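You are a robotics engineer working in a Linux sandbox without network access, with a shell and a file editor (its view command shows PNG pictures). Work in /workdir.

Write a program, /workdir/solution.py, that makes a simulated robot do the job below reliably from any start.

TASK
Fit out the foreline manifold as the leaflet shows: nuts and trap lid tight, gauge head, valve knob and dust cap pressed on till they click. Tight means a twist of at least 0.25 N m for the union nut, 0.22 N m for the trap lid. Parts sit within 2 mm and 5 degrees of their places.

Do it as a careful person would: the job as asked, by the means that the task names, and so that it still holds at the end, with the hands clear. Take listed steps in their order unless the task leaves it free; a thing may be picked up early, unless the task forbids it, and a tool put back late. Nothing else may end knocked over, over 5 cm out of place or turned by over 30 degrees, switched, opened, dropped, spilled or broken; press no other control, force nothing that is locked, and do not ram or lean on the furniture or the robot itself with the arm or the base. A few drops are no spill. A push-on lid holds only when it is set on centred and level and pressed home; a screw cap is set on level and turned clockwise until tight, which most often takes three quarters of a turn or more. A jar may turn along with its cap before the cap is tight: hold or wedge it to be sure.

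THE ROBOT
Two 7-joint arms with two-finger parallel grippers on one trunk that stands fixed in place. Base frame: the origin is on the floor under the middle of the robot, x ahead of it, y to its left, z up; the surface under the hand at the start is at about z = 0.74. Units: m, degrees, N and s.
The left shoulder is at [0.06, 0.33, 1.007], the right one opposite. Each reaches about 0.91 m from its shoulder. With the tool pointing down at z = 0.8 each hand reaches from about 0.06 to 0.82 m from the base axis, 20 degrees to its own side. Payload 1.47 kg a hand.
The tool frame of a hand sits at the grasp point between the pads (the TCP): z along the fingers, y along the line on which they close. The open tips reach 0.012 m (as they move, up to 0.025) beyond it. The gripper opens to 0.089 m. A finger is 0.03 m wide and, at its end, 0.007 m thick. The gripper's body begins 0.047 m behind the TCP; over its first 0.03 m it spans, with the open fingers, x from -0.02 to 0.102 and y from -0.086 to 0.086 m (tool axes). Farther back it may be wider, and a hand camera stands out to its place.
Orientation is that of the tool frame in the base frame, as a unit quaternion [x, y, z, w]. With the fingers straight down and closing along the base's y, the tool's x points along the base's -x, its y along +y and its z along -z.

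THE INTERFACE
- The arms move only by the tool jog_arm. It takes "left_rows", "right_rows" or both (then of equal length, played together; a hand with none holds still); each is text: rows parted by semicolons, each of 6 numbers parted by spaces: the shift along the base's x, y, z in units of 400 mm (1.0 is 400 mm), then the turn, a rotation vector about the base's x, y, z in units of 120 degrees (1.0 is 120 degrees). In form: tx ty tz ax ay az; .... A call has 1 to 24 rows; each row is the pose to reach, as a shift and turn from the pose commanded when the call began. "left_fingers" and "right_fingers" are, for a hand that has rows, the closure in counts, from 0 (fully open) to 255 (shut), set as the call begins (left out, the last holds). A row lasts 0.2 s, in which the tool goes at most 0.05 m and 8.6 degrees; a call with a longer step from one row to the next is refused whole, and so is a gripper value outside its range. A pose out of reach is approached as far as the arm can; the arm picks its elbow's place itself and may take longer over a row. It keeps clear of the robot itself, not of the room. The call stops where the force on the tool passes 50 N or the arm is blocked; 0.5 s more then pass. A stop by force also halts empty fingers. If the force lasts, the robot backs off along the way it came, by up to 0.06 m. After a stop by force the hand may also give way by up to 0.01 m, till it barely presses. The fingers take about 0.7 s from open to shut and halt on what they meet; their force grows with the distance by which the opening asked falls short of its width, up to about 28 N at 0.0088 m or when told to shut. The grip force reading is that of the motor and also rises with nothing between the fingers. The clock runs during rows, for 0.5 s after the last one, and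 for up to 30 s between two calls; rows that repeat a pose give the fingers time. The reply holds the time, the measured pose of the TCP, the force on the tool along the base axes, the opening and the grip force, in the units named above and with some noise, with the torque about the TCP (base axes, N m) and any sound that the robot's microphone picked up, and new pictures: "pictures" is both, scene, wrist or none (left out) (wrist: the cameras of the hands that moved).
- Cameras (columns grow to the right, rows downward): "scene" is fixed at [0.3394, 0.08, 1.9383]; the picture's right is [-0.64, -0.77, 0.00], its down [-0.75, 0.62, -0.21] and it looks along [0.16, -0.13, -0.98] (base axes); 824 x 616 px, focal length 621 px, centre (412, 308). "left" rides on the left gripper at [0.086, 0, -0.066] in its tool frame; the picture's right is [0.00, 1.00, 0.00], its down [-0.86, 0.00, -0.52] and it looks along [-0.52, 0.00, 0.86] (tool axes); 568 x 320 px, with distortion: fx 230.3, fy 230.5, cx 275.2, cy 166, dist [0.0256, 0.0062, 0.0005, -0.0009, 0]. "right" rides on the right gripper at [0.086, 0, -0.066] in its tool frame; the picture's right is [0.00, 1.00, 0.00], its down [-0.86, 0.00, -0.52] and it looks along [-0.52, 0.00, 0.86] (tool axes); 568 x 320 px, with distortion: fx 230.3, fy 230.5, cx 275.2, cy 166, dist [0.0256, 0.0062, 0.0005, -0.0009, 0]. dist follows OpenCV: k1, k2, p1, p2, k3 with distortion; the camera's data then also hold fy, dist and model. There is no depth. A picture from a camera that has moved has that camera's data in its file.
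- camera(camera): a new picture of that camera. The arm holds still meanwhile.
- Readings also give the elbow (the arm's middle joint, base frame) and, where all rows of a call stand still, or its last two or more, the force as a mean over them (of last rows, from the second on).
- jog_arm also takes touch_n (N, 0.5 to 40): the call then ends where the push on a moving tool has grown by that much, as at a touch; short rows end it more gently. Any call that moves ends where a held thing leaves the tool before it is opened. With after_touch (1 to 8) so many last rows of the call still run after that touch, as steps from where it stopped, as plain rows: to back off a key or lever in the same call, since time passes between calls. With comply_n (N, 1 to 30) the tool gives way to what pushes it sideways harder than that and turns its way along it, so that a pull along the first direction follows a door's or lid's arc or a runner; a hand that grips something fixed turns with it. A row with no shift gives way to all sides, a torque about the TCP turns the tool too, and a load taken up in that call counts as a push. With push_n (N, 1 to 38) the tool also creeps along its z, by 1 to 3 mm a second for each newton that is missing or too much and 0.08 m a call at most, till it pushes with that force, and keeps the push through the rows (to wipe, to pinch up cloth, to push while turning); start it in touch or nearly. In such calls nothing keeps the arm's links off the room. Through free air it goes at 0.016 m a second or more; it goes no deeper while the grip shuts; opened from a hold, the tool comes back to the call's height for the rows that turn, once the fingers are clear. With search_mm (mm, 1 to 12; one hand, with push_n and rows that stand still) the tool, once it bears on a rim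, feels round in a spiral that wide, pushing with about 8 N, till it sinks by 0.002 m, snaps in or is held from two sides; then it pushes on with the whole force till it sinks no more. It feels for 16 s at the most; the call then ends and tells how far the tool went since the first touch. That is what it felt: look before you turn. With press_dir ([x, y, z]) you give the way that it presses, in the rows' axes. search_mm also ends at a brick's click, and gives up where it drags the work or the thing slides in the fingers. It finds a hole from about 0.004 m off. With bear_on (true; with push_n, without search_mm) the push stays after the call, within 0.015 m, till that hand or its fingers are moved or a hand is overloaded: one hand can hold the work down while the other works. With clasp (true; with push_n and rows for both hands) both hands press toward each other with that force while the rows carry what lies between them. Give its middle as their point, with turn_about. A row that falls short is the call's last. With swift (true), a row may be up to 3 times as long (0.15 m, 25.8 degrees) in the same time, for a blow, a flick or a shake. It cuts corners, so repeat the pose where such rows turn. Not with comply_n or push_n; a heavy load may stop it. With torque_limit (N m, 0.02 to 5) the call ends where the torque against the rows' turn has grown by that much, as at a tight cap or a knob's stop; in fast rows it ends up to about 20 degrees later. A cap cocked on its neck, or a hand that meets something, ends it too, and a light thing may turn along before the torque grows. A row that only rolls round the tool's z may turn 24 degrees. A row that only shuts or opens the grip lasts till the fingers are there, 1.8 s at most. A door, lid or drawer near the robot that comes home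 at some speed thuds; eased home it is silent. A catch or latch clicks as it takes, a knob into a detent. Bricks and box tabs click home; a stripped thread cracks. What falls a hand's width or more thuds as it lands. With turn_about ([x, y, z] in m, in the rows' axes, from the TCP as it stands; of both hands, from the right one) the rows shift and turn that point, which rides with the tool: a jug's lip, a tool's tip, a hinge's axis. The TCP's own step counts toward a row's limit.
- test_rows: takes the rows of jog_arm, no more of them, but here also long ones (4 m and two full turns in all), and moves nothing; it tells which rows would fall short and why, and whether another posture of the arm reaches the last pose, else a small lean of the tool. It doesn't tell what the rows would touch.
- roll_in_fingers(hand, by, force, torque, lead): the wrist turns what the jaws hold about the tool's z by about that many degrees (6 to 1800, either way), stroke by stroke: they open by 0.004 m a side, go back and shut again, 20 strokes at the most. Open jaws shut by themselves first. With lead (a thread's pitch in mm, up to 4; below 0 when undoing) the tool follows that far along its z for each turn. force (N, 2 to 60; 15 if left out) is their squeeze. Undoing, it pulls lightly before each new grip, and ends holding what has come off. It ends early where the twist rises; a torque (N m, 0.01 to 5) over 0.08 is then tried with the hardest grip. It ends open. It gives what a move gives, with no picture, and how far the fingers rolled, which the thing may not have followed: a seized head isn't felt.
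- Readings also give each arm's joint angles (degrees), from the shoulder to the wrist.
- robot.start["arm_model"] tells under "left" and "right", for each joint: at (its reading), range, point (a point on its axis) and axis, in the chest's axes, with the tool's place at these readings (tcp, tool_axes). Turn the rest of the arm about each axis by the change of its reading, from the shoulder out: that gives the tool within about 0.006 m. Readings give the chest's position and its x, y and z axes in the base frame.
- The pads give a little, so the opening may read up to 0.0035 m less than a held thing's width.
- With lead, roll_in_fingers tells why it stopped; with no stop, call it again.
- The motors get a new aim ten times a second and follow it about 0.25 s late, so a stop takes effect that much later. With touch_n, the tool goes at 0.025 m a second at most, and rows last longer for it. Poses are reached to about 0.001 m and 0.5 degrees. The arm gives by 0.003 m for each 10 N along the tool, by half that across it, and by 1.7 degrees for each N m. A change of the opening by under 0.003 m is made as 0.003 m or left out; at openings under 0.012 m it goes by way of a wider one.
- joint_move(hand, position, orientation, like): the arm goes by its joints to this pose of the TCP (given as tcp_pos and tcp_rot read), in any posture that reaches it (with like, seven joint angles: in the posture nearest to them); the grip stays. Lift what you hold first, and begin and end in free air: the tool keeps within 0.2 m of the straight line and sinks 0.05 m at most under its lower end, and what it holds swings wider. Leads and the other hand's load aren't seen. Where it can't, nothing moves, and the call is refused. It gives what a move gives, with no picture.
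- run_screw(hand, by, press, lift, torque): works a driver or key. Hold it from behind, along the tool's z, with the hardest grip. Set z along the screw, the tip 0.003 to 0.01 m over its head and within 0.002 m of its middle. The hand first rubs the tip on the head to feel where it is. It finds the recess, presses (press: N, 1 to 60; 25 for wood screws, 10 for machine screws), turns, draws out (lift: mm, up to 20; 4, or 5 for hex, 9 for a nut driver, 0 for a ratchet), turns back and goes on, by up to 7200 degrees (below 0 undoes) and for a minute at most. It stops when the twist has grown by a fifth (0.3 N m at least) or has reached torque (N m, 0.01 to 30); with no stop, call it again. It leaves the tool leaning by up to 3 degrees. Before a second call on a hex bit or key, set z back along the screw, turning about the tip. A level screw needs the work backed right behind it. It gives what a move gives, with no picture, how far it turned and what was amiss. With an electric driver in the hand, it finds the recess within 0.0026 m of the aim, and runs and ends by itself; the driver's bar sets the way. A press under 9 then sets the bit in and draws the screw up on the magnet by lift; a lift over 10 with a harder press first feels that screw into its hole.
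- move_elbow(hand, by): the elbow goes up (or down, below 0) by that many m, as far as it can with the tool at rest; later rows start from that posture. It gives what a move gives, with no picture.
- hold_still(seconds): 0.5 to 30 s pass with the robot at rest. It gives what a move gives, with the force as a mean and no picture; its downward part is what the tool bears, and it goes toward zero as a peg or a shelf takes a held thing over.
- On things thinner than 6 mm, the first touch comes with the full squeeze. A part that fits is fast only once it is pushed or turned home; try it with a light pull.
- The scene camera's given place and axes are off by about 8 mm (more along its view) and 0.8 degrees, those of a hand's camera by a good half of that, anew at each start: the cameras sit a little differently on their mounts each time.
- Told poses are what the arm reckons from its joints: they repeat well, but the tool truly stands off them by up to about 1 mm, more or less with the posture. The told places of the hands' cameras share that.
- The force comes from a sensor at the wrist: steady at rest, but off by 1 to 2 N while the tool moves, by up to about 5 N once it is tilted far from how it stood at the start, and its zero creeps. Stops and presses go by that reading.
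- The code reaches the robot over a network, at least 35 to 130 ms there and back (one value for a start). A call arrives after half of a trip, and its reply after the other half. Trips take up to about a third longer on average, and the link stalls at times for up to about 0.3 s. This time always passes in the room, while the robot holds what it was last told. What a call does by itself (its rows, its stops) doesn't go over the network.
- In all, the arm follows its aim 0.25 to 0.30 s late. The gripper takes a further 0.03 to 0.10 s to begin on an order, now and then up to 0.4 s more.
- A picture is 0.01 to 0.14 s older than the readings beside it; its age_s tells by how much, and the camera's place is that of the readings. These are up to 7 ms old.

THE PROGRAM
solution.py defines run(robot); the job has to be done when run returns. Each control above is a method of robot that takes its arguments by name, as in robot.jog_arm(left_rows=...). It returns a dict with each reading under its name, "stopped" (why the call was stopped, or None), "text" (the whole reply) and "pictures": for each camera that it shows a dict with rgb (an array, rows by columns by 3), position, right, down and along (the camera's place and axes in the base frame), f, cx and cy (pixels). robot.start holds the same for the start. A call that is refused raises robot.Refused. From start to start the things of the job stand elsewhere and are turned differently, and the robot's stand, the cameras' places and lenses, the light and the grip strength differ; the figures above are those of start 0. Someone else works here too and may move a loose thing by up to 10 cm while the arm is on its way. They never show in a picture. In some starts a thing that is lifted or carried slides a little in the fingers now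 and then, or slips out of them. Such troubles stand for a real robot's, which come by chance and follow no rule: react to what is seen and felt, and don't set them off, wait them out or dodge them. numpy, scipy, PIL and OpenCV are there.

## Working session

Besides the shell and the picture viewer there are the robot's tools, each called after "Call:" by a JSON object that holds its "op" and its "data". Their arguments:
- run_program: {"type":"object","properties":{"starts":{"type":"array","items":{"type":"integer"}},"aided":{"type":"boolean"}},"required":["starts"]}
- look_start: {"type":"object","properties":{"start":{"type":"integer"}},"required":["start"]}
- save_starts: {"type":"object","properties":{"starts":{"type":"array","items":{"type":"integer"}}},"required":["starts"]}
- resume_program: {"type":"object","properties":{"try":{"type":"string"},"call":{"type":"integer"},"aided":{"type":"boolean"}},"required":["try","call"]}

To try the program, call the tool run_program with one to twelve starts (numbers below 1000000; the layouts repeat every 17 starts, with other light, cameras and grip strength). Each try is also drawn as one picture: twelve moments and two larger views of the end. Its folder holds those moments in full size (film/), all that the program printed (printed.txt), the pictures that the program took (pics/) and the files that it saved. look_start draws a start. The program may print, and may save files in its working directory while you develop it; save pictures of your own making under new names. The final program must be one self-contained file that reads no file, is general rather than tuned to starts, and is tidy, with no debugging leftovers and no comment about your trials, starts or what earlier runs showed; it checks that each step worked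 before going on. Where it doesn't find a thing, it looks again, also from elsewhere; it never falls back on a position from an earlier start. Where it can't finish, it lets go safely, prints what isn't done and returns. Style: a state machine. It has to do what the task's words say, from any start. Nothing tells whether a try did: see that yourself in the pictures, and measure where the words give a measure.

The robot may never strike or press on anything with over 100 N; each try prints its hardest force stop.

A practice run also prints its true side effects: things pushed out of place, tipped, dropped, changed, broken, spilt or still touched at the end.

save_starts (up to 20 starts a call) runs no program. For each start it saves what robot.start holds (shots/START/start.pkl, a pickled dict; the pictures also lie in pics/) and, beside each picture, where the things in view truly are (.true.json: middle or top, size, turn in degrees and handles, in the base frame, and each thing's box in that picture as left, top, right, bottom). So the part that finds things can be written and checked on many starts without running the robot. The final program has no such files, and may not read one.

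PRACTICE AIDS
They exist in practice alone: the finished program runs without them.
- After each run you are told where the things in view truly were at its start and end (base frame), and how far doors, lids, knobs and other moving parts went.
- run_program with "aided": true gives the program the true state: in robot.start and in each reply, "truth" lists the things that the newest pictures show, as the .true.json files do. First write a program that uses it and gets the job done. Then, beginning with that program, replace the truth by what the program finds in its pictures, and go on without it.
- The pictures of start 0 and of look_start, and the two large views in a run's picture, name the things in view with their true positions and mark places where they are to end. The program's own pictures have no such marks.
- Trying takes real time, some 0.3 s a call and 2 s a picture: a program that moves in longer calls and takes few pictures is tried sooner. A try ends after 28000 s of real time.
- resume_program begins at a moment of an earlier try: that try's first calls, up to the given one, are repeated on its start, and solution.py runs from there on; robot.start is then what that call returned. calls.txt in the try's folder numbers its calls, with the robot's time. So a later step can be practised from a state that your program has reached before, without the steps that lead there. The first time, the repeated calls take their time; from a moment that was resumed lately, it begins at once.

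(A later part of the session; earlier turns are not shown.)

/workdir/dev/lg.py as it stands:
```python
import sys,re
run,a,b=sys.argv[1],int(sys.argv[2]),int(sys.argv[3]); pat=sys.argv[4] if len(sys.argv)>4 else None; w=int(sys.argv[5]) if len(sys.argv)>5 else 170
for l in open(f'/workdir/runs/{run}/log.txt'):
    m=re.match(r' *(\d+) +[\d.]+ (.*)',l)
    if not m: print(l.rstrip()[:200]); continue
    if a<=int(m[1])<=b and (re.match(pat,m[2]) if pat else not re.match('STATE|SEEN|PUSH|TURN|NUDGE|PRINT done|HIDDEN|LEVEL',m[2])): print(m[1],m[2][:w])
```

```bash
cd /workdir/dev; python lg.py 024_start110 0 345 'SEEN|PRINT|CHOSE|MANIF|LEAFLET|CAL|HIDDEN' 700 | head -70; ls ../runs/024_start110/pics | head -50
```

```text
2 HIDDEN [0.0, 0.5034965034965035]
7 MANIFOLD Manifold(origin=array([ 0.4275, -0.125 ,  0.74  ]), angle=0.0) 1.4290489554405212 Leaflet(origin=array([ 0.5945, -0.117 ,  0.74  ]), angle=2.5)
13 CAL1 right 10 0.19585560240845723 [-0.001  -0.0023 -0.0065 -0.0078 -0.0083 -0.0037] Manifold(origin=array([ 0.4249, -0.1299,  0.7398]), angle=0.04865597182886677)
55 CAL2 right 31 0.18257827030468832 [-0.0026  0.0027 -0.0089  0.0042 -0.0012  0.003 ] Manifold(origin=array([ 0.425 , -0.1299,  0.7408]), angle=0.009604780132097623)
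65 CAL1 left 10 0.18591179050908835 [-0.0018  0.0034  0.0009 -0.0001 -0.0079 -0.0031] Manifold(origin=array([ 0.4247, -0.1302,  0.7399]), angle=0.5204425435117691)
96 CAL2 left 19 0.35501574838082206 [ 0.0001  0.004  -0.0002 -0.0017 -0.0172  0.0037] Manifold(origin=array([ 0.425 , -0.1301,  0.7411]), angle=-0.10431808586034733)
96 LEAFLET Leaflet(origin=array([ 0.56  , -0.1885,  0.74  ]), angle=-15.104318085860347) [0. 0. 0. 0. 0. 0.]
96 SEEN [('valve knob', [0.5777, 0.435], 0, 0.7, 0.42, 0.6)]
99 HIDDEN [0.0, 0.5174825174825175]
101 SEEN []
105 SEEN [('union nut', [0.5091, -0.0321], 0, 1.02, 0.51, 0.76), ('blanking stopper', [0.5135, -0.1454], 0, 1.02, 0.63, 1.0), ('gauge head', [0.3022, -0.0583], 0, 1.0, 0.56, 1.0), ('valve knob', [0.3385, -0.2954], 0, 0.98, 0.54, 1.0), ('valve housing', [0.3459, -0.2041], 0, 0.95, 0.53, 1.0)]
107 SEEN [('valve housing', [0.3458, -0.2047], 0, 1.02, 0.63, 1.0), ('dust cap', [0.2325, -0.1594], 0, 0.97, 0.67, 1.0), ('small ring', [0.2479, -0.2719], 0, 0.95, 0.73, 1.0), ('gauge head', [0.3028, -0.0583], 0, 0.92, 0.69, 1.0)]
109 SEEN [('trap lid', [0.4529, -0.4621], 0, 1.05, 0.43, 1.0), ('blanking stopper', [0.5138, -0.145], 0, 0.99, 0.57, 0.71), ('valve knob', [0.3395, -0.2964], 0, 0.98, 0.56, 0.98), ('valve housing', [0.3471, -0.2045], 0, 0.97, 0.53, 0.92)]
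111 SEEN [('small ring', [0.4377, 0.1414], 0, 1.08, 0.76, 1.0), ('union nut', [0.5083, -0.034], 0, 1.03, 0.64, 1.0), ('drying cartridge', [0.3201, 0.1214], 0, 1.01, 0.61, 1.0), ('gauge head', [0.3018, -0.0591], 0, 1.0, 0.57, 0.82), ('small ring', [0.5157, 0.0616], 0, 0.99, 0.78, 1.0), ('union nut', [0.2861, 0.0316], 0, 0.95, 0.57, 0.74)]
111 CHOSE drying cartridge on the trap port right [0.3201 0.1214 0.74  ] lean 0 yaw 40 tilt 0 clr 17.7 cost 3.9  0
113 SEEN [('large ring', [0.245, 0.1663], 0, 1.08, 0.68, 0.86), ('small ring', [0.438, 0.1411], 0, 1.03, 0.56, 1.0), ('union nut', [0.2859, 0.0313], 0, 1.03, 0.6, 1.0), ('drying cartridge', [0.3211, 0.1211], 0, 1.01, 0.59, 1.0)]
172 PRINT done: drying cartridge on the trap port
174 HIDDEN [0.0, 0.5174825174825175]
176 SEEN []
180 SEEN [('union nut', [0.5089, -0.0321], 0, 1.03, 0.52, 0.76), ('blanking stopper', [0.5134, -0.1453], 0, 1.02, 0.62, 1.0), ('gauge head', [0.3021, -0.0583], 0, 1.0, 0.54, 1.0), ('valve knob', [0.3384, -0.2953], 0, 0.99, 0.57, 1.0), ('valve housing', [0.3458, -0.2042], 0, 0.95, 0.53, 1.0)]
182 SEEN [('valve housing', [0.3465, -0.2048], 0, 1.01, 0.61, 1.0), ('dust cap', [0.2327, -0.1597], 0, 0.98, 0.68, 1.0), ('small ring', [0.248, -0.2723], 0, 0.99, 0.7, 1.0), ('gauge head', [0.303, -0.0585], 0, 0.92, 0.68, 1.0), ('small ring', [0.3381, -0.2949], 0, 0.8, 0.4, 0.59)]
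184 SEEN [('trap lid', [0.453, -0.4619], 0, 1.05, 0.4, 1.0), ('blanking stopper', [0.5139, -0.1447], 0, 0.94, 0.58, 0.66), ('valve knob', [0.3394, -0.296], 0, 0.97, 0.54, 0.99), ('valve housing', [0.3468, -0.2044], 0, 0.97, 0.53, 0.94)]
186 SEEN [('small ring', [0.4377, 0.1414], 0, 1.09, 0.77, 1.0), ('union nut', [0.5084, -0.0341], 0, 1.03, 0.63, 1.0), ('gauge head', [0.3015, -0.0591], 0, 1.01, 0.57, 0.81), ('small ring', [0.5157, 0.0616], 0, 1.0, 0.79, 1.0), ('union nut', [0.2848, 0.0314], 0, 0.94, 0.46, 0.78)]
188 SEEN [('valve housing', [0.3465, -0.2045], 0, 1.03, 0.6, 1.0), ('small ring', [0.2483, -0.2718], 0, 1.02, 0.71, 1.0), ('dust cap', [0.2333, -0.1597], 0, 1.0, 0.69, 1.0), ('small ring', [0.2388, -0.4473], 0, 1.0, 0.66, 1.0), ('valve knob', [0.3387, -0.2964], 0, 0.96, 0.66, 1.0), ('gauge tube', [0.3633, -0.3969], 0, 1.01, 0.54, 1.0)]
188 CHOSE large ring on the trap port right [0.245  0.1663 0.74  ] lean 0 yaw 20 tilt 0 clr 14.2 cost 4.2  0
190 SEEN [('large ring', [0.245, 0.1662], 0, 0.86, 0.67, 1.0)]
206 PRINT done: large ring on the trap port
206 CHOSE small ring on the gauge port right [0.5157 0.0616 0.74  ] lean 0 yaw 151 tilt 0 clr 17.2 cost 4.3  0
209 SEEN [('small ring', [0.4376, 0.1414], 0, 1.06, 0.61, 1.0), ('small ring', [0.5157, 0.0618], 0, 1.05, 0.67, 1.0), ('union nut', [0.5088, -0.0343], 0, 0.83, 0.59, 0.55)]
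224 PRINT done: small ring on the gauge port
224 CHOSE small ring on the vent port right [ 0.2483 -0.2718  0.74  ] lean 0 yaw 87 tilt 0 clr 31.4 cost 3.8  0
226 SEEN [('dust cap', [0.233, -0.1596], 0, 1.0, 0.69, 1.0), ('small ring', [0.2485, -0.272], 0, 1.0, 0.68, 1.0), ('valve knob', [0.3385, -0.2966], 0, 0.99, 0.75, 0.81), ('valve housing', [0.3465, -0.2047], 0, 0.91, 0.55, 0.66)]
240 PRINT done: small ring on the vent port
240 CHOSE small ring on the spare port right [ 0.2388 -0.4473  0.74  ] lean 0 yaw 77 tilt 0 clr 19.6 cost 3.9  0
243 SEEN [('small ring', [0.2392, -0.4471], 0, 1.0, 0.68, 1.0)]
258 PRINT done: small ring on the spare port
258 CHOSE small ring on the pump port right [0.4376 0.1414 0.74  ] lean 0 yaw -49 tilt 0 clr 17.2 cost 4.9  0
262 SEEN [('small ring', [0.4379, 0.1413], 0, 1.03, 0.66, 1.0)]
277 PRINT done: small ring on the pump port
280 HIDDEN [0.0, 0.5104895104895105]
282 SEEN []
286 SEEN [('union nut', [0.5088, -0.0323], 0, 1.02, 0.53, 0.75), ('blanking stopper', [0.5132, -0.1454], 0, 1.03, 0.62, 1.0), ('gauge head', [0.302, -0.0583], 0, 1.01, 0.56, 1.0), ('valve knob', [0.3382, -0.2952], 0, 0.98, 0.56, 1.0), ('valve housing', [0.3456, -0.2042], 0, 0.95, 0.54, 1.0)]
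288 SEEN [('valve housing', [0.3457, -0.2049], 0, 1.02, 0.61, 1.0), ('dust cap', [0.2326, -0.1597], 0, 0.97, 0.66, 1.0), ('gauge head', [0.3029, -0.0586], 0, 0.93, 0.69, 1.0), ('valve knob', [0.3381, -0.2979], 0, 0.89, 0.68, 0.63)]
290 SEEN [('trap lid', [0.4532, -0.4622], 0, 1.06, 0.43, 1.0), ('blanking stopper', [0.514, -0.1451], 0, 1.01, 0.57, 0.73), ('valve knob', [0.3397, -0.2964], 0, 0.97, 0.56, 0.99), ('valve housing', [0.3473, -0.2046], 0, 0.98, 0.52, 0.93)]
292 HIDDEN [0.0, 0.5128205128205128]
294 SEEN []
298 SEEN [('union nut', [0.509, -0.0323], 0, 1.01, 0.54, 0.77), ('blanking stopper', [0.5136, -0.1455], 0, 1.02, 0.61, 1.0), ('valve knob', [0.3385, -0.2952], 0, 0.98, 0.55, 1.0), ('gauge head', [0.3025, -0.0585], 0, 1.01, 0.54, 1.0), ('valve housing', [0.3458, -0.2042], 0, 0.96, 0.51, 1.0)]
300 SEEN [('valve housing', [0.3459, -0.2049], 0, 1.02, 0.6, 1.0), ('dust cap', [0.233, -0.1597], 0, 0.97, 0.67, 1.0), ('gauge head', [0.3032, -0.0586], 0, 0.93, 0.69, 1.0)]
302 SEEN [('trap lid', [0.4526, -0.4619], 0, 1.05, 0.47, 1.0), ('blanking stopper', [0.5139, -0.1448], 0, 1.0, 0.57, 0.72), ('valve knob', [0.3395, -0.2961], 0, 0.98, 0.55, 0.98), ('valve housing', [0.3469, -0.2045], 0, 0.98, 0.53, 0.93)]
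304 SEEN [('union nut', [0.5084, -0.0339], 0, 1.03, 0.64, 1.0), ('gauge head', [0.3016, -0.059], 0, 1.01, 0.57, 0.81), ('union nut', [0.2848, 0.0316], 0, 0.94, 0.43, 0.76)]
306 SEEN [('valve housing', [0.3462, -0.2043], 0, 1.03, 0.61, 1.0), ('dust cap', [0.2331, -0.1595], 0, 1.0, 0.69, 1.0), ('valve knob', [0.3385, -0.2962], 0, 0.97, 0.67, 1.0), ('gauge tube', [0.3627, -0.3981], 0, 0.98, 0.49, 1.0)]
308 SEEN [('union nut', [0.5083, -0.0339], 0, 1.03, 0.64, 1.0), ('gauge head', [0.3018, -0.0589], 0, 1.01, 0.57, 0.83), ('union nut', [0.2866, 0.0321], 0, 0.95, 0.46, 0.75)]
310 SEEN [('valve housing', [0.3462, -0.2044], 0, 1.02, 0.61, 1.0), ('dust cap', [0.2333, -0.1598], 0, 0.99, 0.68, 1.0), ('valve knob', [0.3387, -0.2965], 0, 0.97, 0.68, 1.0), ('gauge tube', [0.3629, -0.3981], 0, 0.99, 0.51, 1.0)]
312 SEEN [('union nut', [0.2858, 0.0312], 0, 1.03, 0.63, 1.0), ('gauge head', [0.3028, -0.0595], 0, 1.02, 0.65, 1.0)]
317 SEEN [('union nut', [0.5568, 0.1679], 0, 1.02, 0.47, 1.0), ('union nut', [0.3613, 0.2739], 0, 0.94, 0.43, 1.0)]
322 SEEN [('trap lid', [0.4539, -0.4626], 0, 0.98, 0.38, 1.0)]
324 SEEN [('gauge tube', [0.3638, -0.3968], 0, 1.03, 0.58, 1.0)]
329 SEEN [('union nut', [0.3587, 0.2732], 0, 1.04, 0.51, 1.0)]
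329 PRINT setback: the hose nozzle is not to be seen
342 PRINT setback: the hose nozzle is not on its port
000_left.json
000_left.png
000_right.json
000_right.png
000_scene.json
000_scene.png
005_scene.json
005_scene.png
009_right.json
009_right.png
011_right.json
011_right.png
014_right.json
014_right.png
017_right.json
017_right.png
019_right.json
019_right.png
022_right.json
022_right.png
033_right.json
033_right.png
036_right.json
036_right.png
043_right.json
043_right.png
046_right.json
046_right.png
053_right.json
053_right.png
056_right.json
056_right.png
063_right.json
063_right.png
065_right.json
065_right.png
077_left.json
077_left.png
080_left.json
080_left.png
082_left.json
082_left.png
085_left.json
085_left.png
087_left.json
087_left.png
094_left.json
094_left.png
097_left.json
097_left.png
```

```bash
cd /workdir/dev; cat src/d_find.py
```

```text
# ---------------------------------------------------------------- the manifold and its leaflet

PORTS = {"trap": 0.162, "gauge": 0.080, "vent": 0.0, "spare": -0.080, "pump": -0.160}
SMALL_PORTS = ("gauge", "vent", "spare", "pump")
DECK = 0.035
RIM = DECK + SHAPES["port"].height


def level_axes(angle):
    return Rotation.from_euler("z", angle, degrees=True).as_matrix()


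def disc_grid(middle, radius, step):
    line = np.arange(-round(radius / step), round(radius / step) + 1) * step
    grid = np.stack(np.meshgrid(line, line, [0.0]), -1).reshape(-1, 3)
    return middle + grid[np.linalg.norm(grid, axis=1) <= radius + 1e-9]


def circle(radius, count):
    return np.array([[*heading(a), 0.0] for a in np.arange(count) * 360 / count]) * radius


@dataclass
class Manifold:
    """Its frame stands on the bench under the vent port, with y toward the trap."""
    origin: np.ndarray
    angle: float

    def at(self, x, y, z):
        return self.origin + level_axes(self.angle) @ [x, y, z]

    def from_edge(self, points):
        """How far places are within the edges of the bench that it is bolted to, or of its part of that bench."""
        local = ((points - self.origin) @ level_axes(self.angle))[..., :2]
        return np.minimum(local - (-0.245, -0.45), (0.35, 0.56) - local).min(-1)

    def socket(self, port):
        return Body("trap" if port == "trap" else "port", self.at(0, PORTS[port], DECK))

    def blocks(self):
        frame = self.origin, level_axes(self.angle)
        return [Block(*frame, (-0.030, -0.192, 0), (0.030, 0.194, DECK + MM)),
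                Block(*frame, (-0.020, -0.215, 0), (0.020, 0.217, 0.007))]


def find_manifold(view, near=None):
    """Finds the row of four dark bores in bright rims; returns it with the contrast of its bores."""
    step = 2.5 * MM
    if near is None:
        middle, span, angles, unseen = (0.55, 0.0), (0.4, 0.95), np.arange(-21, 22, 1.5), 0.0
    else:
        middle, span, angles, unseen = near.origin, (0.08, 0.3), [near.angle], 0.4
    xs, ys = (middle[k] + np.arange(-span[k], span[k], step) for k in (0, 1))
    plane = np.stack(np.meshgrid(xs, ys, [BENCH + RIM], indexing="ij"), -1)[:, :, 0]
    light, seen = view.sample(view.project(plane)).mean(2) + 15, view.sees(plane)
    if not seen.any():
        return near, 0.0
    radius = np.hypot(*np.mgrid[-9:10, -9:10]) * step
    inner, outer = (ring / ring.sum() for ring in (radius < 0.011, np.abs(radius - 0.0175) < 0.002))
    rim = cv2.filter2D(np.log(np.minimum(light, np.median(light[seen]))), -1, outer)
    bore = np.where(ndimage.minimum_filter(seen, 11), rim - np.log(cv2.filter2D(light, -1, inner)), unseen)
    too_far = near is not None and np.linalg.norm(plane - near.origin - UP * RIM, axis=2) > 0.039
    best, manifold = 0.0, near
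    for angle in angles:
        dx, dy = heading(angle + 90) / step
        row = [cv2.warpAffine(bore, np.float32([[1, 0, -y * dy], [0, 1, -y * dx]]), bore.shape[::-1])
               for y in [PORTS[port] for port in SMALL_PORTS] + [PORTS["pump"] - 0.08]]
        score = np.tensordot([0.45, 0.25, 0.2, 0.1], np.sort(row[:4], 0), 1)
        score -= 0.7 * np.maximum(row[4] - 0.4, 0) + 9 * too_far
        at = np.unravel_index(score.argmax(), score.shape)
        if score[at] > best:
            best, manifold = float(score[at]), Manifold(plane[at] - UP * RIM, float(angle))
    return manifold, best


@dataclass
class Leaflet:
    """Its frame stands at the middle of its foot, with x pointing behind it."""
    origin: np.ndarray
    angle: float
    HALF, LENGTH, LEAN = 0.21, 0.30, 30.0

    @property
    def axes(self):
        return Rotation.from_euler("yz", [self.LEAN, self.angle], degrees=True).as_matrix()

    def blocks(self):
        wide = self.HALF + 0.006
        return [Block(self.origin, self.axes, (-0.006, -wide, -0.006), (0.01, wide, self.LENGTH + 0.01)),
                Block(self.origin, level_axes(self.angle), (-0.004, -wide, 0), (0.4, wide, 0.01))]


def find_leaflet(views, manifold):
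    """Finds the warm white sheet behind the manifold by its foot and its sides."""
    foot = [(0, y, 0, 0, 0, 1) for y in np.linspace(-0.2, 0.2, 21)]
    sides = [(0, -s * Leaflet.HALF, z, 0, s, 0) for s in (1, -1) for z in np.linspace(0.01, 0.15, 8)]
    border, inward = np.split(np.array(foot + sides), 2, 1)
    warmth = []
    for view in views:
        tone = np.log(cv2.GaussianBlur(view.rgb, (0, 0), 1.0) + 10)
        warmth.append(tone[..., 0] - tone[..., 2] + 0.3 * tone.mean(2))
    best = Leaflet(manifold.at(0.18, 0, 0), manifold.angle)
    for span, step, turns in ((0.16, 0.005, np.arange(-15, 16, 1.5)), (0.006, 0.002, [-1, 0, 1])):
        places, found = disc_grid(best.origin, span, step), []
        places = places[np.abs((places - manifold.origin) @ level_axes(manifold.angle)[:, 0] - 0.18) < 0.07]
        for angle in np.add(best.angle, turns):
            axes, score = Leaflet(best.origin, angle).axes, 0.0
            for view, image in zip(views, warmth):
                paper, bench = (places[:, None] + (border + inward * k) @ axes.T for k in (0.005, -0.007))
                inner, outer = view.project(paper), view.project(bench)
                contrast = np.tanh((view.sample(inner, image) - view.sample(outer, image)) / 0.16)
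                score = score + (contrast * view.inside(inner)).mean(1)
            found.append((score.max(), Leaflet(places[score.argmax()], float(angle))))
        best = max(found, key=lambda pair: pair[0])[1]
    return best


# ---------------------------------------------------------------- finding loose parts by their colours

USUAL_MATCH = {"drying cartridge": 0.92, "small ring": 0.84, "large ring": 0.84, "gauge tube": 0.72,
               "valve housing": 0.89, "blanking stopper": 0.94, "hose nozzle": 0.74, "union nut": 0.91,
               "trap lid": 0.76, "gauge head": 0.91, "valve knob": 0.95, "dust cap": 0.94}
SHINY = ("gauge tube", "hose nozzle", "trap lid")
REVERSIBLE = ("small ring", "large ring")
CLOSE_PIXEL = 1.3 * MM


def tones(rgb, bench):
    """Lightness, warmth and greenness against the bench's own colour."""
    red, green, blue = np.moveaxis((rgb + 5) / (bench + 5) - 1, -1, 0)
    return np.stack([(red + green + blue) / 3, 2 * (red - blue), 3 * green - 1.5 * (red + blue)], -1)


def pattern(body, eye):
    """Points on a body and on the bench round it, with their expected tones and apparent areas."""
    step = (body.shape.radius + 10 * MM) / 8
    points, shades, areas = body.faces(eye, step)
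    floor = disc_grid(body.foot, body.spread + 14 * MM, 1.3 * step)
    floor = floor[~body.hides(floor, eye)]
    if body.lying:
        gap = np.linalg.norm((floor[:, None] - points)[..., :2], axis=2).min(1) / MM - 1
    else:
        gap = (np.hypot(*(floor - body.middle)[:, :2].T) - body.spread) / MM
    out, wall = np.maximum(gap, 0), (body.shape.wall if body.upright else body.shape.radius) / MM
    shadow = np.where(gap < -4, -0.72, -0.55) * wall / (wall + 6 + 2 * out + 0.6 * out ** 2)
    return (np.concatenate([points, floor]), np.concatenate([SHADES[shades], np.outer(shadow, [1, 0, 0])]),
            np.concatenate([areas, (1.3 * step) ** 2 * unit(eye - floor)[:, 2]]), len(points))


@lru_cache(maxsize=None)
def resting_pattern(kind, lean, toward, elevation):
    """The pattern of a part that rests on the origin, as seen from that high over the x axis."""
    across, height = heading(elevation)
    return pattern(resting(kind, np.zeros(3), lean, toward), np.array([across, 0, height]) * 0.3)


@dataclass(eq=False)
class Sighting:
    """A part as a picture showed it. Its colours and its edges each match it from 0 to 1."""
    body: Body
    colours: float
    edges: float
    share: float
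    expected: bool = False
    edge_length: float = 1.0

    @property
    def worth(self):
        return self.colours + 0.4 * self.edges

    @property
    def evidence(self):
        """Tells poses of one part apart: each edge that shows speaks for a pose, each other one against it."""
        return self.colours + 0.5 * (self.edges - 0.2) * self.edge_length

    @property
    def convincing(self):
        if self.expected:
            return self.share > 0.3 and self.colours > 0.5 and self.edges > 0.28
        return self.share > 0.5 and self.worth > (0.85 if self.body.upright else 0.8) and self.edges > 0.33


def touching(one, other):
    return apart(one.middle, other.middle) < 0.85 * sum(
        min(body.spread, body.shape.radius) for body in (one, other))


def alike(one, other):
    return one.kind == other.kind and apart(one.middle, other.middle) < 0.015 and one.axis @ other.axis > 0.9


class Bench:
    """A view of the bench: which pixels show it, and their tones against its bare top."""

    def __init__(self, view, manifold, blocks):
        self.view, self.manifold, self.blocks, size = view, manifold, blocks, tuple(view.size)
        small = cv2.resize(view.rgb, tuple(view.size // 2), interpolation=cv2.INTER_AREA)
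        pixels = np.stack(np.meshgrid(*(np.arange(n) * 2 + 0.5 for n in view.size // 2)), -1)
        floor = view.on_level(pixels, BENCH)
        shown = np.linalg.norm(floor - view.eye, axis=2) < 4 * MM * view.focal[0]
        for block in [*view.screens, *blocks]:
            shown[shown] = ~block.hides(floor[shown], view.eye)
        bare = shown & (manifold.from_edge(floor) > 0)
        top = np.median(small[bare], 0) if bare.any() else np.full(3, 150.0)
        blur = 0.005 * view.focal[0] / (view.eye[2] - BENCH)
        for spread in (0.28, 0.2, 0.16):
            like = bare * np.exp(-(tones(small, top) ** 2).sum(2) / spread ** 2)
            sums = cv2.resize(np.dstack([small * like[..., None], like]), tuple(view.size // 8),
                              interpolation=cv2.INTER_AREA)
            sums = cv2.resize(cv2.GaussianBlur(sums, (0, 0), blur), small.shape[1::-1])
            top = (sums[..., :3] + 0.01 * top) / (sums[..., 3:] + 0.01)
        shown = cv2.resize(shown.astype(np.uint8), size, interpolation=cv2.INTER_NEAREST)
        self.shown = np.pad(shown, 1)
        self.tones = np.pad(tones(cv2.GaussianBlur(view.rgb, (0, 0), 0.55), cv2.resize(top, size)),
                            ((1, 1), (1, 1), (0, 0))).astype(np.float32)

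    def match(self, points, expected, areas, count):
        """How much of what shows at these points the expected tones explain, and the share on show."""
        cells = self.view.cells(points)
        weights, seen = self.shown[cells] * areas, self.tones[cells]
        share = weights[..., :count].sum(-1) / areas[:count].sum()
        both = (np.einsum("...k,...k", seen, expected) * weights).sum(-1)
        model = weights @ (expected ** 2).sum(1) + 1e-12
        picture = ((np.einsum("...k,...k", seen, seen) + 0.003) * weights).sum(-1) + 1e-12
        gain = (both / model).clip(0.7, 1.35)
        return (2 * gain * both - gain ** 2 * model) / picture * np.minimum(1, 0.25 + share), share

    def match_resting(self, kind, places, lean=0, toward=0):
        """The match of a part at many places; its top leans by `toward` from the way to the camera."""
        sight = self.view.eye - places - UP * SHAPES[kind].height / 2
        across = np.hypot(sight[:, 0], sight[:, 1])
        elevations = np.round(np.degrees(np.arctan2(sight[:, 2], across)) / 8) * 8
        way = sight * [1, 1, 0] / np.maximum(across, 1e-6)[:, None]
        frames = np.stack([way, np.cross(UP, way), np.broadcast_to(UP, way.shape)], 1)
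        colours = np.zeros(len(places))
        for elevation in np.unique(elevations):
            some = elevations == elevation
            points, *rest = resting_pattern(kind, lean, toward, elevation)
            colours[some] = self.match(places[some, None] + points @ frames[some], *rest)[0]
        return colours / USUAL_MATCH[kind]

    def share_shown(self, body):
        return float(self.match(*pattern(body, self.view.eye))[1])

    def likeness(self, body, colours):
        """Shiny parts mirror the hand when it is near, so their colours then count for less."""
        near = self.view.pixel_size(body.middle) < CLOSE_PIXEL
        return 0.52 + 0.48 * np.maximum(colours, 0) if near and body.kind in SHINY else colours

    def odd_places(self, places):
        """Those of the places over which something else than the bench shows."""
        odd = (self.shown > 0) & ((np.linalg.norm(self.tones, axis=2) > 0.22) | (self.tones[..., 0] > 0.09))
        probes = np.concatenate([circle(r, 6) + UP * z for r, z in ((0.005, 0.02), (0.014, 0.008))])
        rim = self.view.cells(places[:, None] + circle(0.05, 12))
        return places[(odd[self.view.cells(places[:, None] + probes)].sum(1) >= 5) & (odd[rim].sum(1) < 9)]

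    def strike_out(self, body):
        pixels = self.view.project(body.edges(self.view.eye, 3 * MM)[0]) + 1
        mask = np.zeros(self.shown.shape, np.uint8)
        cv2.fillConvexPoly(mask, cv2.convexHull(np.round(pixels).astype(np.int32)), 1)
        self.shown[cv2.dilate(mask, np.ones((5, 5), np.uint8)) > 0] = 0

    def poses_near(self, guesses):
        """The likeliest ways, upright or not, in which a part rests near some rough guesses."""
        if not guesses:
            return []
        kind, place, poses = guesses[0].kind, guesses[0].foot, []
        shifts = disc_grid(0, 0.05, 1.5 * MM)
        shifts = shifts[np.min([np.linalg.norm(place + shifts - body.foot, axis=1) for body in guesses], 0) < 0.02]
        for lean in [0, *SHAPES[kind].rests]:
            found = []
            for turn in range(0, 360, 10) if lean % 180 else [0]:
                body = resting(kind, place, lean, turn + bearing(self.view.eye - place))
                edges = self.view.match_edges(body, shifts, self.shown)
                best = np.argsort(edges)[-25:]
                colours = self.match_resting(kind, place + shifts[best], lean, turn)
                scores = 2.5 * edges[best] + self.likeness(body, colours)
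                found.append((scores.max(), body.moved(shifts[best[scores.argmax()]])))
            peaks = [entry for k, entry in enumerate(found)
                     if all(entry[0] >= found[(k + side) % len(found)][0] for side in (-2, -1, 1, 2))]
            poses += [body for _, body in sorted(peaks, key=lambda entry: -entry[0])[:3]]
        return poses

    def sighting(self, body, found=(), expected=False):
        """What the picture makes of a part that is thought to rest about there."""
        others = [s.body for s in found if apart(s.body.base, body.base) < 0.09]
        others += [block for block in self.blocks if block.hides(disc_grid(body.foot, 0.04, 0.02),
                                                                 self.view.eye).any()]
        freedoms = np.concatenate([LEVEL * 2 * MM, SPIN * 0.1 * body.lying])
        body, edges = max((fit_edges(self.view, body.moved(0, UP * turn), freedoms,
                                     (7 if expected else 4) * MM, others)
                           for turn in ((-0.07, 0, 0.07) if body.lying else [0])), key=lambda fit: fit[1])
        colours, share = self.match(*pattern(body, self.view.eye))
        length = len(body.edges(self.view.eye, MM)[0]) * MM / (2 * np.pi * body.shape.radius)
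        return Sighting(body, float(self.likeness(body, colours / USUAL_MATCH[body.kind])), edges,
                        float(share), expected, length)

    def guesses(self, places, kind, lean):
        """The likeliest ways in which a part rests on these places at a lean, each with its likeness."""
        turns = range(0, 360, 20) if lean % 180 else [0]
        colours, found = np.array([self.match_resting(kind, places, lean, turn) for turn in turns]), []
        while len(found) < (4 if lean else 12) and colours.max() > 0.3:
            way, best = np.unravel_index(colours.argmax(), colours.shape)
            near = disc_grid(places[best], 3 * MM, MM)
            fine = self.match_resting(kind, near, lean, turns[way])
            body = resting(kind, near[fine.argmax()], lean, turns[way] + bearing(self.view.eye - places[best]))
            found.append((self.likeness(body, fine.max()), body))
            colours[:, np.linalg.norm(places - places[best], axis=1) < 0.025] = 0
        return found

    def parts(self, places, kinds, upset=(), known=()):
        """The parts that rest on these places, the plainest first.

        Only the upset kinds are also sought lying or upside down. The known parts are expected.
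        """
        places, found = self.odd_places(places), []
        tumbled = [kind for kind in kinds if kind in upset and kind not in REVERSIBLE]
        guesses = [(self.sighting(body, expected=True).colours, body) for body in known]
        for kind in kinds if len(places) else ():
            for lean in [0] + SHAPES[kind].rests * (kind in tumbled):
                guesses += self.guesses(places, kind, lean)
        guesses = sorted((guess for guess in guesses if guess[0] > 0.5), key=lambda guess: -guess[0])
        while guesses:
            plainest, first = guesses[0]
            near = [body for score, body in guesses
                    if touching(body, first) and (score > plainest - 0.2 or body in known)]
            expected = {body.kind for body in near if body in known}
            rivals = [self.sighting(body, found, body in known) for body in near if body in known or body.upright]
            for kind in tumbled:
                rivals += [self.sighting(body, found, kind in expected)
                           for body in self.poses_near([body for body in near if body.kind == kind])]
            rivals = [rival for rival in rivals if rival.convincing and not (
                rival.body.lying and self.manifold.from_edge(rival.body.foot) < 0.6 * rival.body.spread)]
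            guesses = [guess for guess in guesses if guess[1] not in near]
            if rivals:
                best = max(rivals, key=lambda rival: rival.worth + 0.04 * rival.expected)
                twins = [rival for rival in rivals if rival.body.kind == best.body.kind]
                found.append(max(twins, key=lambda twin: twin.evidence + 0.02 * any(
                    alike(body, twin.body) for body in known)))
                self.strike_out(found[-1].body)
                guesses = [guess for guess in guesses if not touching(guess[1], found[-1].body)]
        return found
```

```bash
cd /workdir/dev; ls ../runs/024_start110/pics | grep scene; cat lib.py | head -60; cat src/c_view.py
```

```text
000_scene.json
000_scene.png
005_scene.json
005_scene.png
125_scene.json
125_scene.png
208_scene.json
208_scene.png
324_scene.json
324_scene.png
336_scene.json
336_scene.png
447_scene.json
447_scene.png
550_scene.json
550_scene.png
653_scene.json
653_scene.png
766_scene.json
766_scene.png
851_scene.json
851_scene.png
import glob,os,pickle,json,sys,time
dev=checkpoint=sabotage=lambda *a:None
_d=os.path.dirname(os.path.abspath(__file__))
for _f in sorted(glob.glob(_d+'/src/*.py')): exec(compile(open(_f).read(),_f,'exec'))
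from PIL import Image, ImageDraw
np.set_printoptions(precision=4,suppress=True,linewidth=200)
def overlay(view,bodies,centre=None,half=45,scale=4,others=(),text=''):
    c=view.project(bodies[0].middle if centre is None else centre); x0,y0=int(c[0]-half),int(c[1]-half)
    im=Image.fromarray(view.rgb.astype(np.uint8)).crop((x0,y0,x0+2*half,y0+2*half)).resize((int(2*half*scale),)*2,Image.BICUBIC); D=ImageDraw.Draw(im)
    for b in bodies:
        p,_=b.edges(view.eye,2.5*view.pixel_size(b.middle)); p=p[view.sees(p,[o for o in list(others)+list(bodies) if o is not b])]
        for u,v in (view.project(p)-[x0,y0]+0.5)*scale: D.rectangle([u-0.5,v-0.5,u+0.5,v+0.5],fill=(255,0,255))
    D.text((2,2),text,fill=(255,255,0)); return im
def sheet(ims,cols,out='/tmp/a.png',size=None):
    if size: ims=[i.resize((size,size)) for i in ims]
    w,h=ims[0].size; W=Image.new('RGB',(w*cols,h*((len(ims)+cols-1)//cols)))
    for i,im in enumerate(ims): W.paste(im,(i%cols*w,i//cols*h))
    W.save(out)
def logview(l,h='right',c=None):
    q=l[1]; return View(l[2][h],c,finger_blocks(np.array(q[h+'_tcp_pos']),Rotation.from_quat(q[h+'_tcp_rot']).as_matrix(),q[h+'_grip_width'],0.0015))
NAMES={'small centring ring':'small ring','large centring ring':'large ring'}
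def truth_bodies(things):
    return [Body(NAMES.get(t['name'],t['name']),np.array(list(t['centre'][:2])+[0.74])) for t in things if NAMES.get(t['name'],t['name']) in SHAPES]
def shot(s,cam):
    d=pickle.load(open(f'{_d}/../shots/{s}/start.pkl','rb')); th=json.load(open(f'{_d}/../shots/{s}/pics/000_{cam}.true.json'))['things']
    return d,th

def arm_blocks(q,h):
    p=np.array(q[h+'_tcp_pos']); A=Rotation.from_quat(q[h+'_tcp_rot']).as_matrix(); sh=np.array([0.06,0.33 if h=='left' else -0.33,1.007]); el=np.array(q[h+'_elbow']); w=p-0.26*A[:,2]
    return [box_between(sh-UP*0.2,sh,0.075),box_between(sh,el,0.085),box_between(el,w,0.11),Block(p,A,(-0.06,-0.095,-0.3),(0.125,0.095,0.02))]
def shotview(s,cam,C=None):
    d,th=shot(s,cam); c=None if C is None else C[s,cam][0]
    if cam=='scene': scr=arm_blocks(d,'left')+arm_blocks(d,'right')
    else: scr=finger_blocks(np.array(d[cam+'_tcp_pos']),Rotation.from_quat(d[cam+'_tcp_rot']).as_matrix(),d[cam+'_grip_width'],0.0015)+arm_blocks(d,'left' if cam=='right' else 'right')
    return View(d['pictures'][cam],c,scr),truth_bodies(th)
def layout(k):
    m=Manifold(*pickle.load(open(_d+'/man.pkl','rb'))[k%17]); l=Leaflet(*pickle.load(open(_d+'/leaf.pkl','rb'))[k%17])
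    def zone(p):
        q=(p-m.origin)@level_axes(m.angle); return (q[...,0]>-0.3)&(q[...,0]<0.33)&(np.abs(q[...,1])<0.55)
    return m,l,zone,m.blocks()+l.blocks()+[box_round(m.socket(p)) for p in PORTS]

def runpics(run):
    """call number -> picture file, for camera calls"""
    calls=[int(l.split()[0]) for l in open(f'{_d}/../runs/{run}/calls.log') if l.split()[2]=='camera' or "'pictures'" in l]
    fs=[f for f in sorted(glob.glob(f'{_d}/../runs/{run}/pics/*.png'),key=lambda f:int(os.path.basename(f).split('_')[0])) if not os.path.basename(f).startswith('000_')]
    return dict(zip(calls,fs[-len(calls):] if len(fs)>len(calls) else fs))
def runview(run,call,c=None,screens=()):
    f=runpics(run)[call]; p=json.load(open(f[:-4]+'.json')); p['rgb']=np.array(Image.open(f).convert('RGB')); return View(p,c,screens)
import re
def runpose(run,call,h):
    """last reading of a hand at or before a call: position, axes, opening"""
    out=None
    for l in open(f'{_d}/../runs/{run}/calls.log'):
        if int(l.split()[0])>call: break
        if h+'_rows' in l:
            m=re.search(r'\} (\[.*?\]) (\[.*?\]) (\[.*?\]) (\[.*?\]) ([0-9.]+)',l)
            out=np.array(eval(m[1])),Rotation.from_quat(eval(m[2])).as_matrix(),float(m[5])
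    return out
import ast,io
def loadckpt(run,n=None):
# ---------------------------------------------------------------- pictures

class View:
    """One picture with its camera and the parts of the robot that screen its view.

    The correction is a shift and a turn (in radians) in the camera's own axes.
    """

    def __init__(self, picture, correction=None, screens=()):
        self.rgb = np.asarray(picture["rgb"], np.float32)
        self.size = np.array(self.rgb.shape[1::-1])
        self.told_eye = np.array(picture["position"], float)
        axes = np.column_stack([picture["right"], picture["down"], picture["along"]])
        self.told_axes = Rotation.from_matrix(axes).as_matrix()
        self.focal = np.array([picture["f"], picture.get("fy", picture["f"])], float)
        self.centre = np.array([picture["cx"], picture["cy"]], float) - 0.5
        self.dist = np.array(picture.get("dist", np.zeros(5)), float)
        self.screens = list(screens)
        self.correct(np.zeros(6) if correction is None else correction)

    def correct(self, correction):
        self.eye = self.told_eye + self.told_axes @ correction[:3]
        self.axes = self.told_axes @ Rotation.from_rotvec(correction[3:]).as_matrix()

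    def project(self, points):
        seen = (np.asarray(points) - self.eye) @ self.axes
        depth = np.maximum(seen[..., 2], 1e-3)
        x, y = seen[..., 0] / depth, seen[..., 1] / depth
        k1, k2, p1, p2, k3 = self.dist
        r2 = np.minimum(x * x + y * y, 9.0)
        gain = 1 + r2 * (k1 + r2 * (k2 + r2 * k3))
        bent = [x * gain + 2 * p1 * x * y + p2 * (r2 + 2 * x * x),
                y * gain + p1 * (r2 + 2 * y * y) + 2 * p2 * x * y]
        return np.stack(bent, -1) * self.focal + self.centre

    def on_level(self, pixels, height):
        """Where the rays through these pixels meet a level plane."""
        lens = np.array([[self.focal[0], 0, self.centre[0]], [0, self.focal[1], self.centre[1]], [0, 0, 1]])
        flat = cv2.undistortPoints(pixels.reshape(-1, 1, 2).astype(float), lens, self.dist)[:, 0]
        rays = np.column_stack([flat, np.ones(len(flat))]) @ self.axes.T
        far = (self.eye[2] - height) / np.maximum(-rays[:, 2:], 0.02)
        return (self.eye + rays * far).reshape(*pixels.shape[:-1], 3)

    def inside(self, pixels, margin=2):
        return ((pixels >= margin) & (pixels <= self.size - 1 - margin)).all(-1)

    def pixel_size(self, point):
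        return float(np.linalg.norm(point - self.eye) / self.focal[0])

    def sees(self, points, others=()):
        seen = self.inside(self.project(points))
        for other in [*self.screens, *others]:
            if len(points):
                seen &= ~other.hides(points, self.eye)
        return seen

    def sample(self, pixels, image=None):
        pixels = np.clip(pixels, -9, 9999).astype(np.float32)
        return cv2.remap(self.rgb if image is None else image, pixels[..., 0], pixels[..., 1],
                         cv2.INTER_LINEAR, borderMode=cv2.BORDER_REPLICATE)

    def cells(self, points):
        """The rows and columns of points in a map that has a border of one pixel round the picture."""
        pixels = np.round(self.project(points)).clip(-1, self.size).astype(int) + 1
        return pixels[..., 1], pixels[..., 0]

    @cached_property
    def crests(self):
        """For each of eight directions: a map of how much the picture shows an edge that runs that way."""
        smooth = cv2.GaussianBlur(self.rgb, (0, 0), 0.9)
        down, right = np.gradient(smooth, axis=(0, 1)) / (smooth.mean(2, keepdims=True) + 60)
        maps = []
        for cos, sin in map(heading, np.arange(8) * 22.5):
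            contrast = np.linalg.norm(down * cos - right * sin, axis=2)
            strength = contrast / (contrast + 0.08)
            maps.append(np.pad(strength - cv2.GaussianBlur(strength, (0, 0), 3.0), 1))
        return np.array(maps)

    def match_edges(self, body, shifts, mask=None):
        """How well a body's edges lie on the picture's at many shifts."""
        points, tangents = body.edges(self.eye, 2 * MM)
        run = self.project(points + tangents * MM) - self.project(points)
        ways = np.round(np.degrees(np.arctan2(run[:, 1], run[:, 0])) / 22.5).astype(int) % 8
        cells = self.cells(points + shifts[:, None])
        return (self.crests[(ways, *cells)] * (1 if mask is None else mask[cells])).mean(1)


class Outline:
    """The edges of a body in a view, with the picture's contrast across each of them."""
    STEP = 0.25

    def __init__(self, view, body, others, reach):
        points, tangents = body.edges(view.eye, max(1.5 * view.pixel_size(body.middle), 0.9 * MM))
        keep = view.sees(points, others) & (points[:, 2] > BENCH - MM)
        self.view, self.points = view, points[keep]
        self.share = keep.mean()
        if keep.sum() < 12:
            self.share = 0.0
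            return
        self.pixels = view.project(self.points)
        along = unit(view.project(self.points + tangents[keep] * 0.1 * MM) - self.pixels)
        self.normals = along[:, ::-1] * [1, -1]
        count = int((reach + 1.5) / self.STEP)
        self.offsets = np.arange(-count, count + 1) * self.STEP
        across = self.pixels[:, None] + self.normals[:, None] * self.offsets[:, None]
        colours = sum(view.sample(across + along[:, None] * k) for k in (-0.8, 0, 0.8)) / 3
        slope = ndimage.gaussian_filter1d(colours, 0.6 / self.STEP, axis=1, order=1) / self.STEP
        level = ndimage.gaussian_filter1d(colours.mean(2), 1.5 / self.STEP, axis=1) + 60
        contrast = np.linalg.norm(slope, axis=2) / level
        self.strength = contrast / (contrast + 0.12)
        self.contrast = contrast

    def motion(self, shifts):
        """How far each edge point moves across its edge, in pixels, for shifts of the points."""
        return ((self.view.project(self.points + shifts) - self.pixels) * self.normals).sum(-1)

    def support(self, offsets):
        index = np.round((offsets - self.offsets[0]) / self.STEP).astype(int)
        return self.strength[np.arange(len(self.points)), index.clip(0, len(self.offsets) - 1)]

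    def peaks(self, window):
        """For each point: the offset of the picture's edge next to it, and that edge's strength."""
        c = self.contrast
        crest = np.zeros(c.shape, bool)
        crest[:, 1:-1] = (c[:, 1:-1] >= c[:, :-2]) & (c[:, 1:-1] > c[:, 2:])
        worth = crest * self.strength * np.exp(-0.5 * (self.offsets / window) ** 2)
        rows, best = np.arange(len(c)), worth.argmax(1).clip(1, c.shape[1] - 2)
        low, top, high = (c[rows, best + k] for k in (-1, 0, 1))
        fine = 0.5 * (low - high) / np.minimum(low - 2 * top + high, -1e-9)
        return (self.offsets[best] + fine.clip(-1, 1) * self.STEP,
                self.strength[rows, best] * crest[rows, best])


LEVEL, RISE, TIP, SPIN = np.split(np.eye(6), [2, 3, 5])


def fit_edges(view, body, freedoms, search=0.0, others=()):
    """Moves a body until its edges lie on the picture's; returns it with the quality of the fit.

    Each row of freedoms is a shift and a turn by which the body may well be off.
    The first two are also searched through, as far as `search`.
    """
    pixel = view.pixel_size(body.middle)
    if search:
        outline = Outline(view, body, others, 1.5 * search / pixel)
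        if outline.share < 0.15:
            return body, 0.0
        ways = unit(freedoms[:2, :3])
        rates = np.array([outline.motion(way * 0.1 * MM) / (0.1 * MM) for way in ways])
        line = np.arange(-search, search + 1e-9, max(0.5 * pixel, search / 25))
        grid = np.array([p for p in itertools.product(line, line) if np.hypot(*p) <= search])
        body = body.moved(grid[outline.support(grid @ rates).mean(1).argmax()] @ ways)
    start, amounts = body, np.zeros(len(freedoms))
    for window in (1.5, 1.2, 0.9, 0.9):
        outline = Outline(view, body, others, 3.0)
        if outline.share < 0.15:
            return body, 0.0
        offsets, strengths = outline.peaks(window)
        arms = outline.points - body.middle
        rates = np.column_stack([outline.motion(0.01 * (f[:3] + np.cross(f[3:], arms))) / 0.01
                                 for f in freedoms])
        step = np.zeros(len(freedoms))
        for _ in range(4):
            misses = (offsets - rates @ step) / (0.6 * window)
            weights = strengths ** 2 / (1 + misses ** 2) ** 2
            step = np.linalg.solve(rates.T @ (rates * weights[:, None]) + np.eye(len(step)),
                                   rates.T @ (weights * offsets) - amounts)
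        amounts += step
        change = amounts @ freedoms
        body = start.moved(change[:3], change[3:])
    return body, float(np.mean(strengths * (np.abs(offsets - rates @ step) < 0.9)))
```

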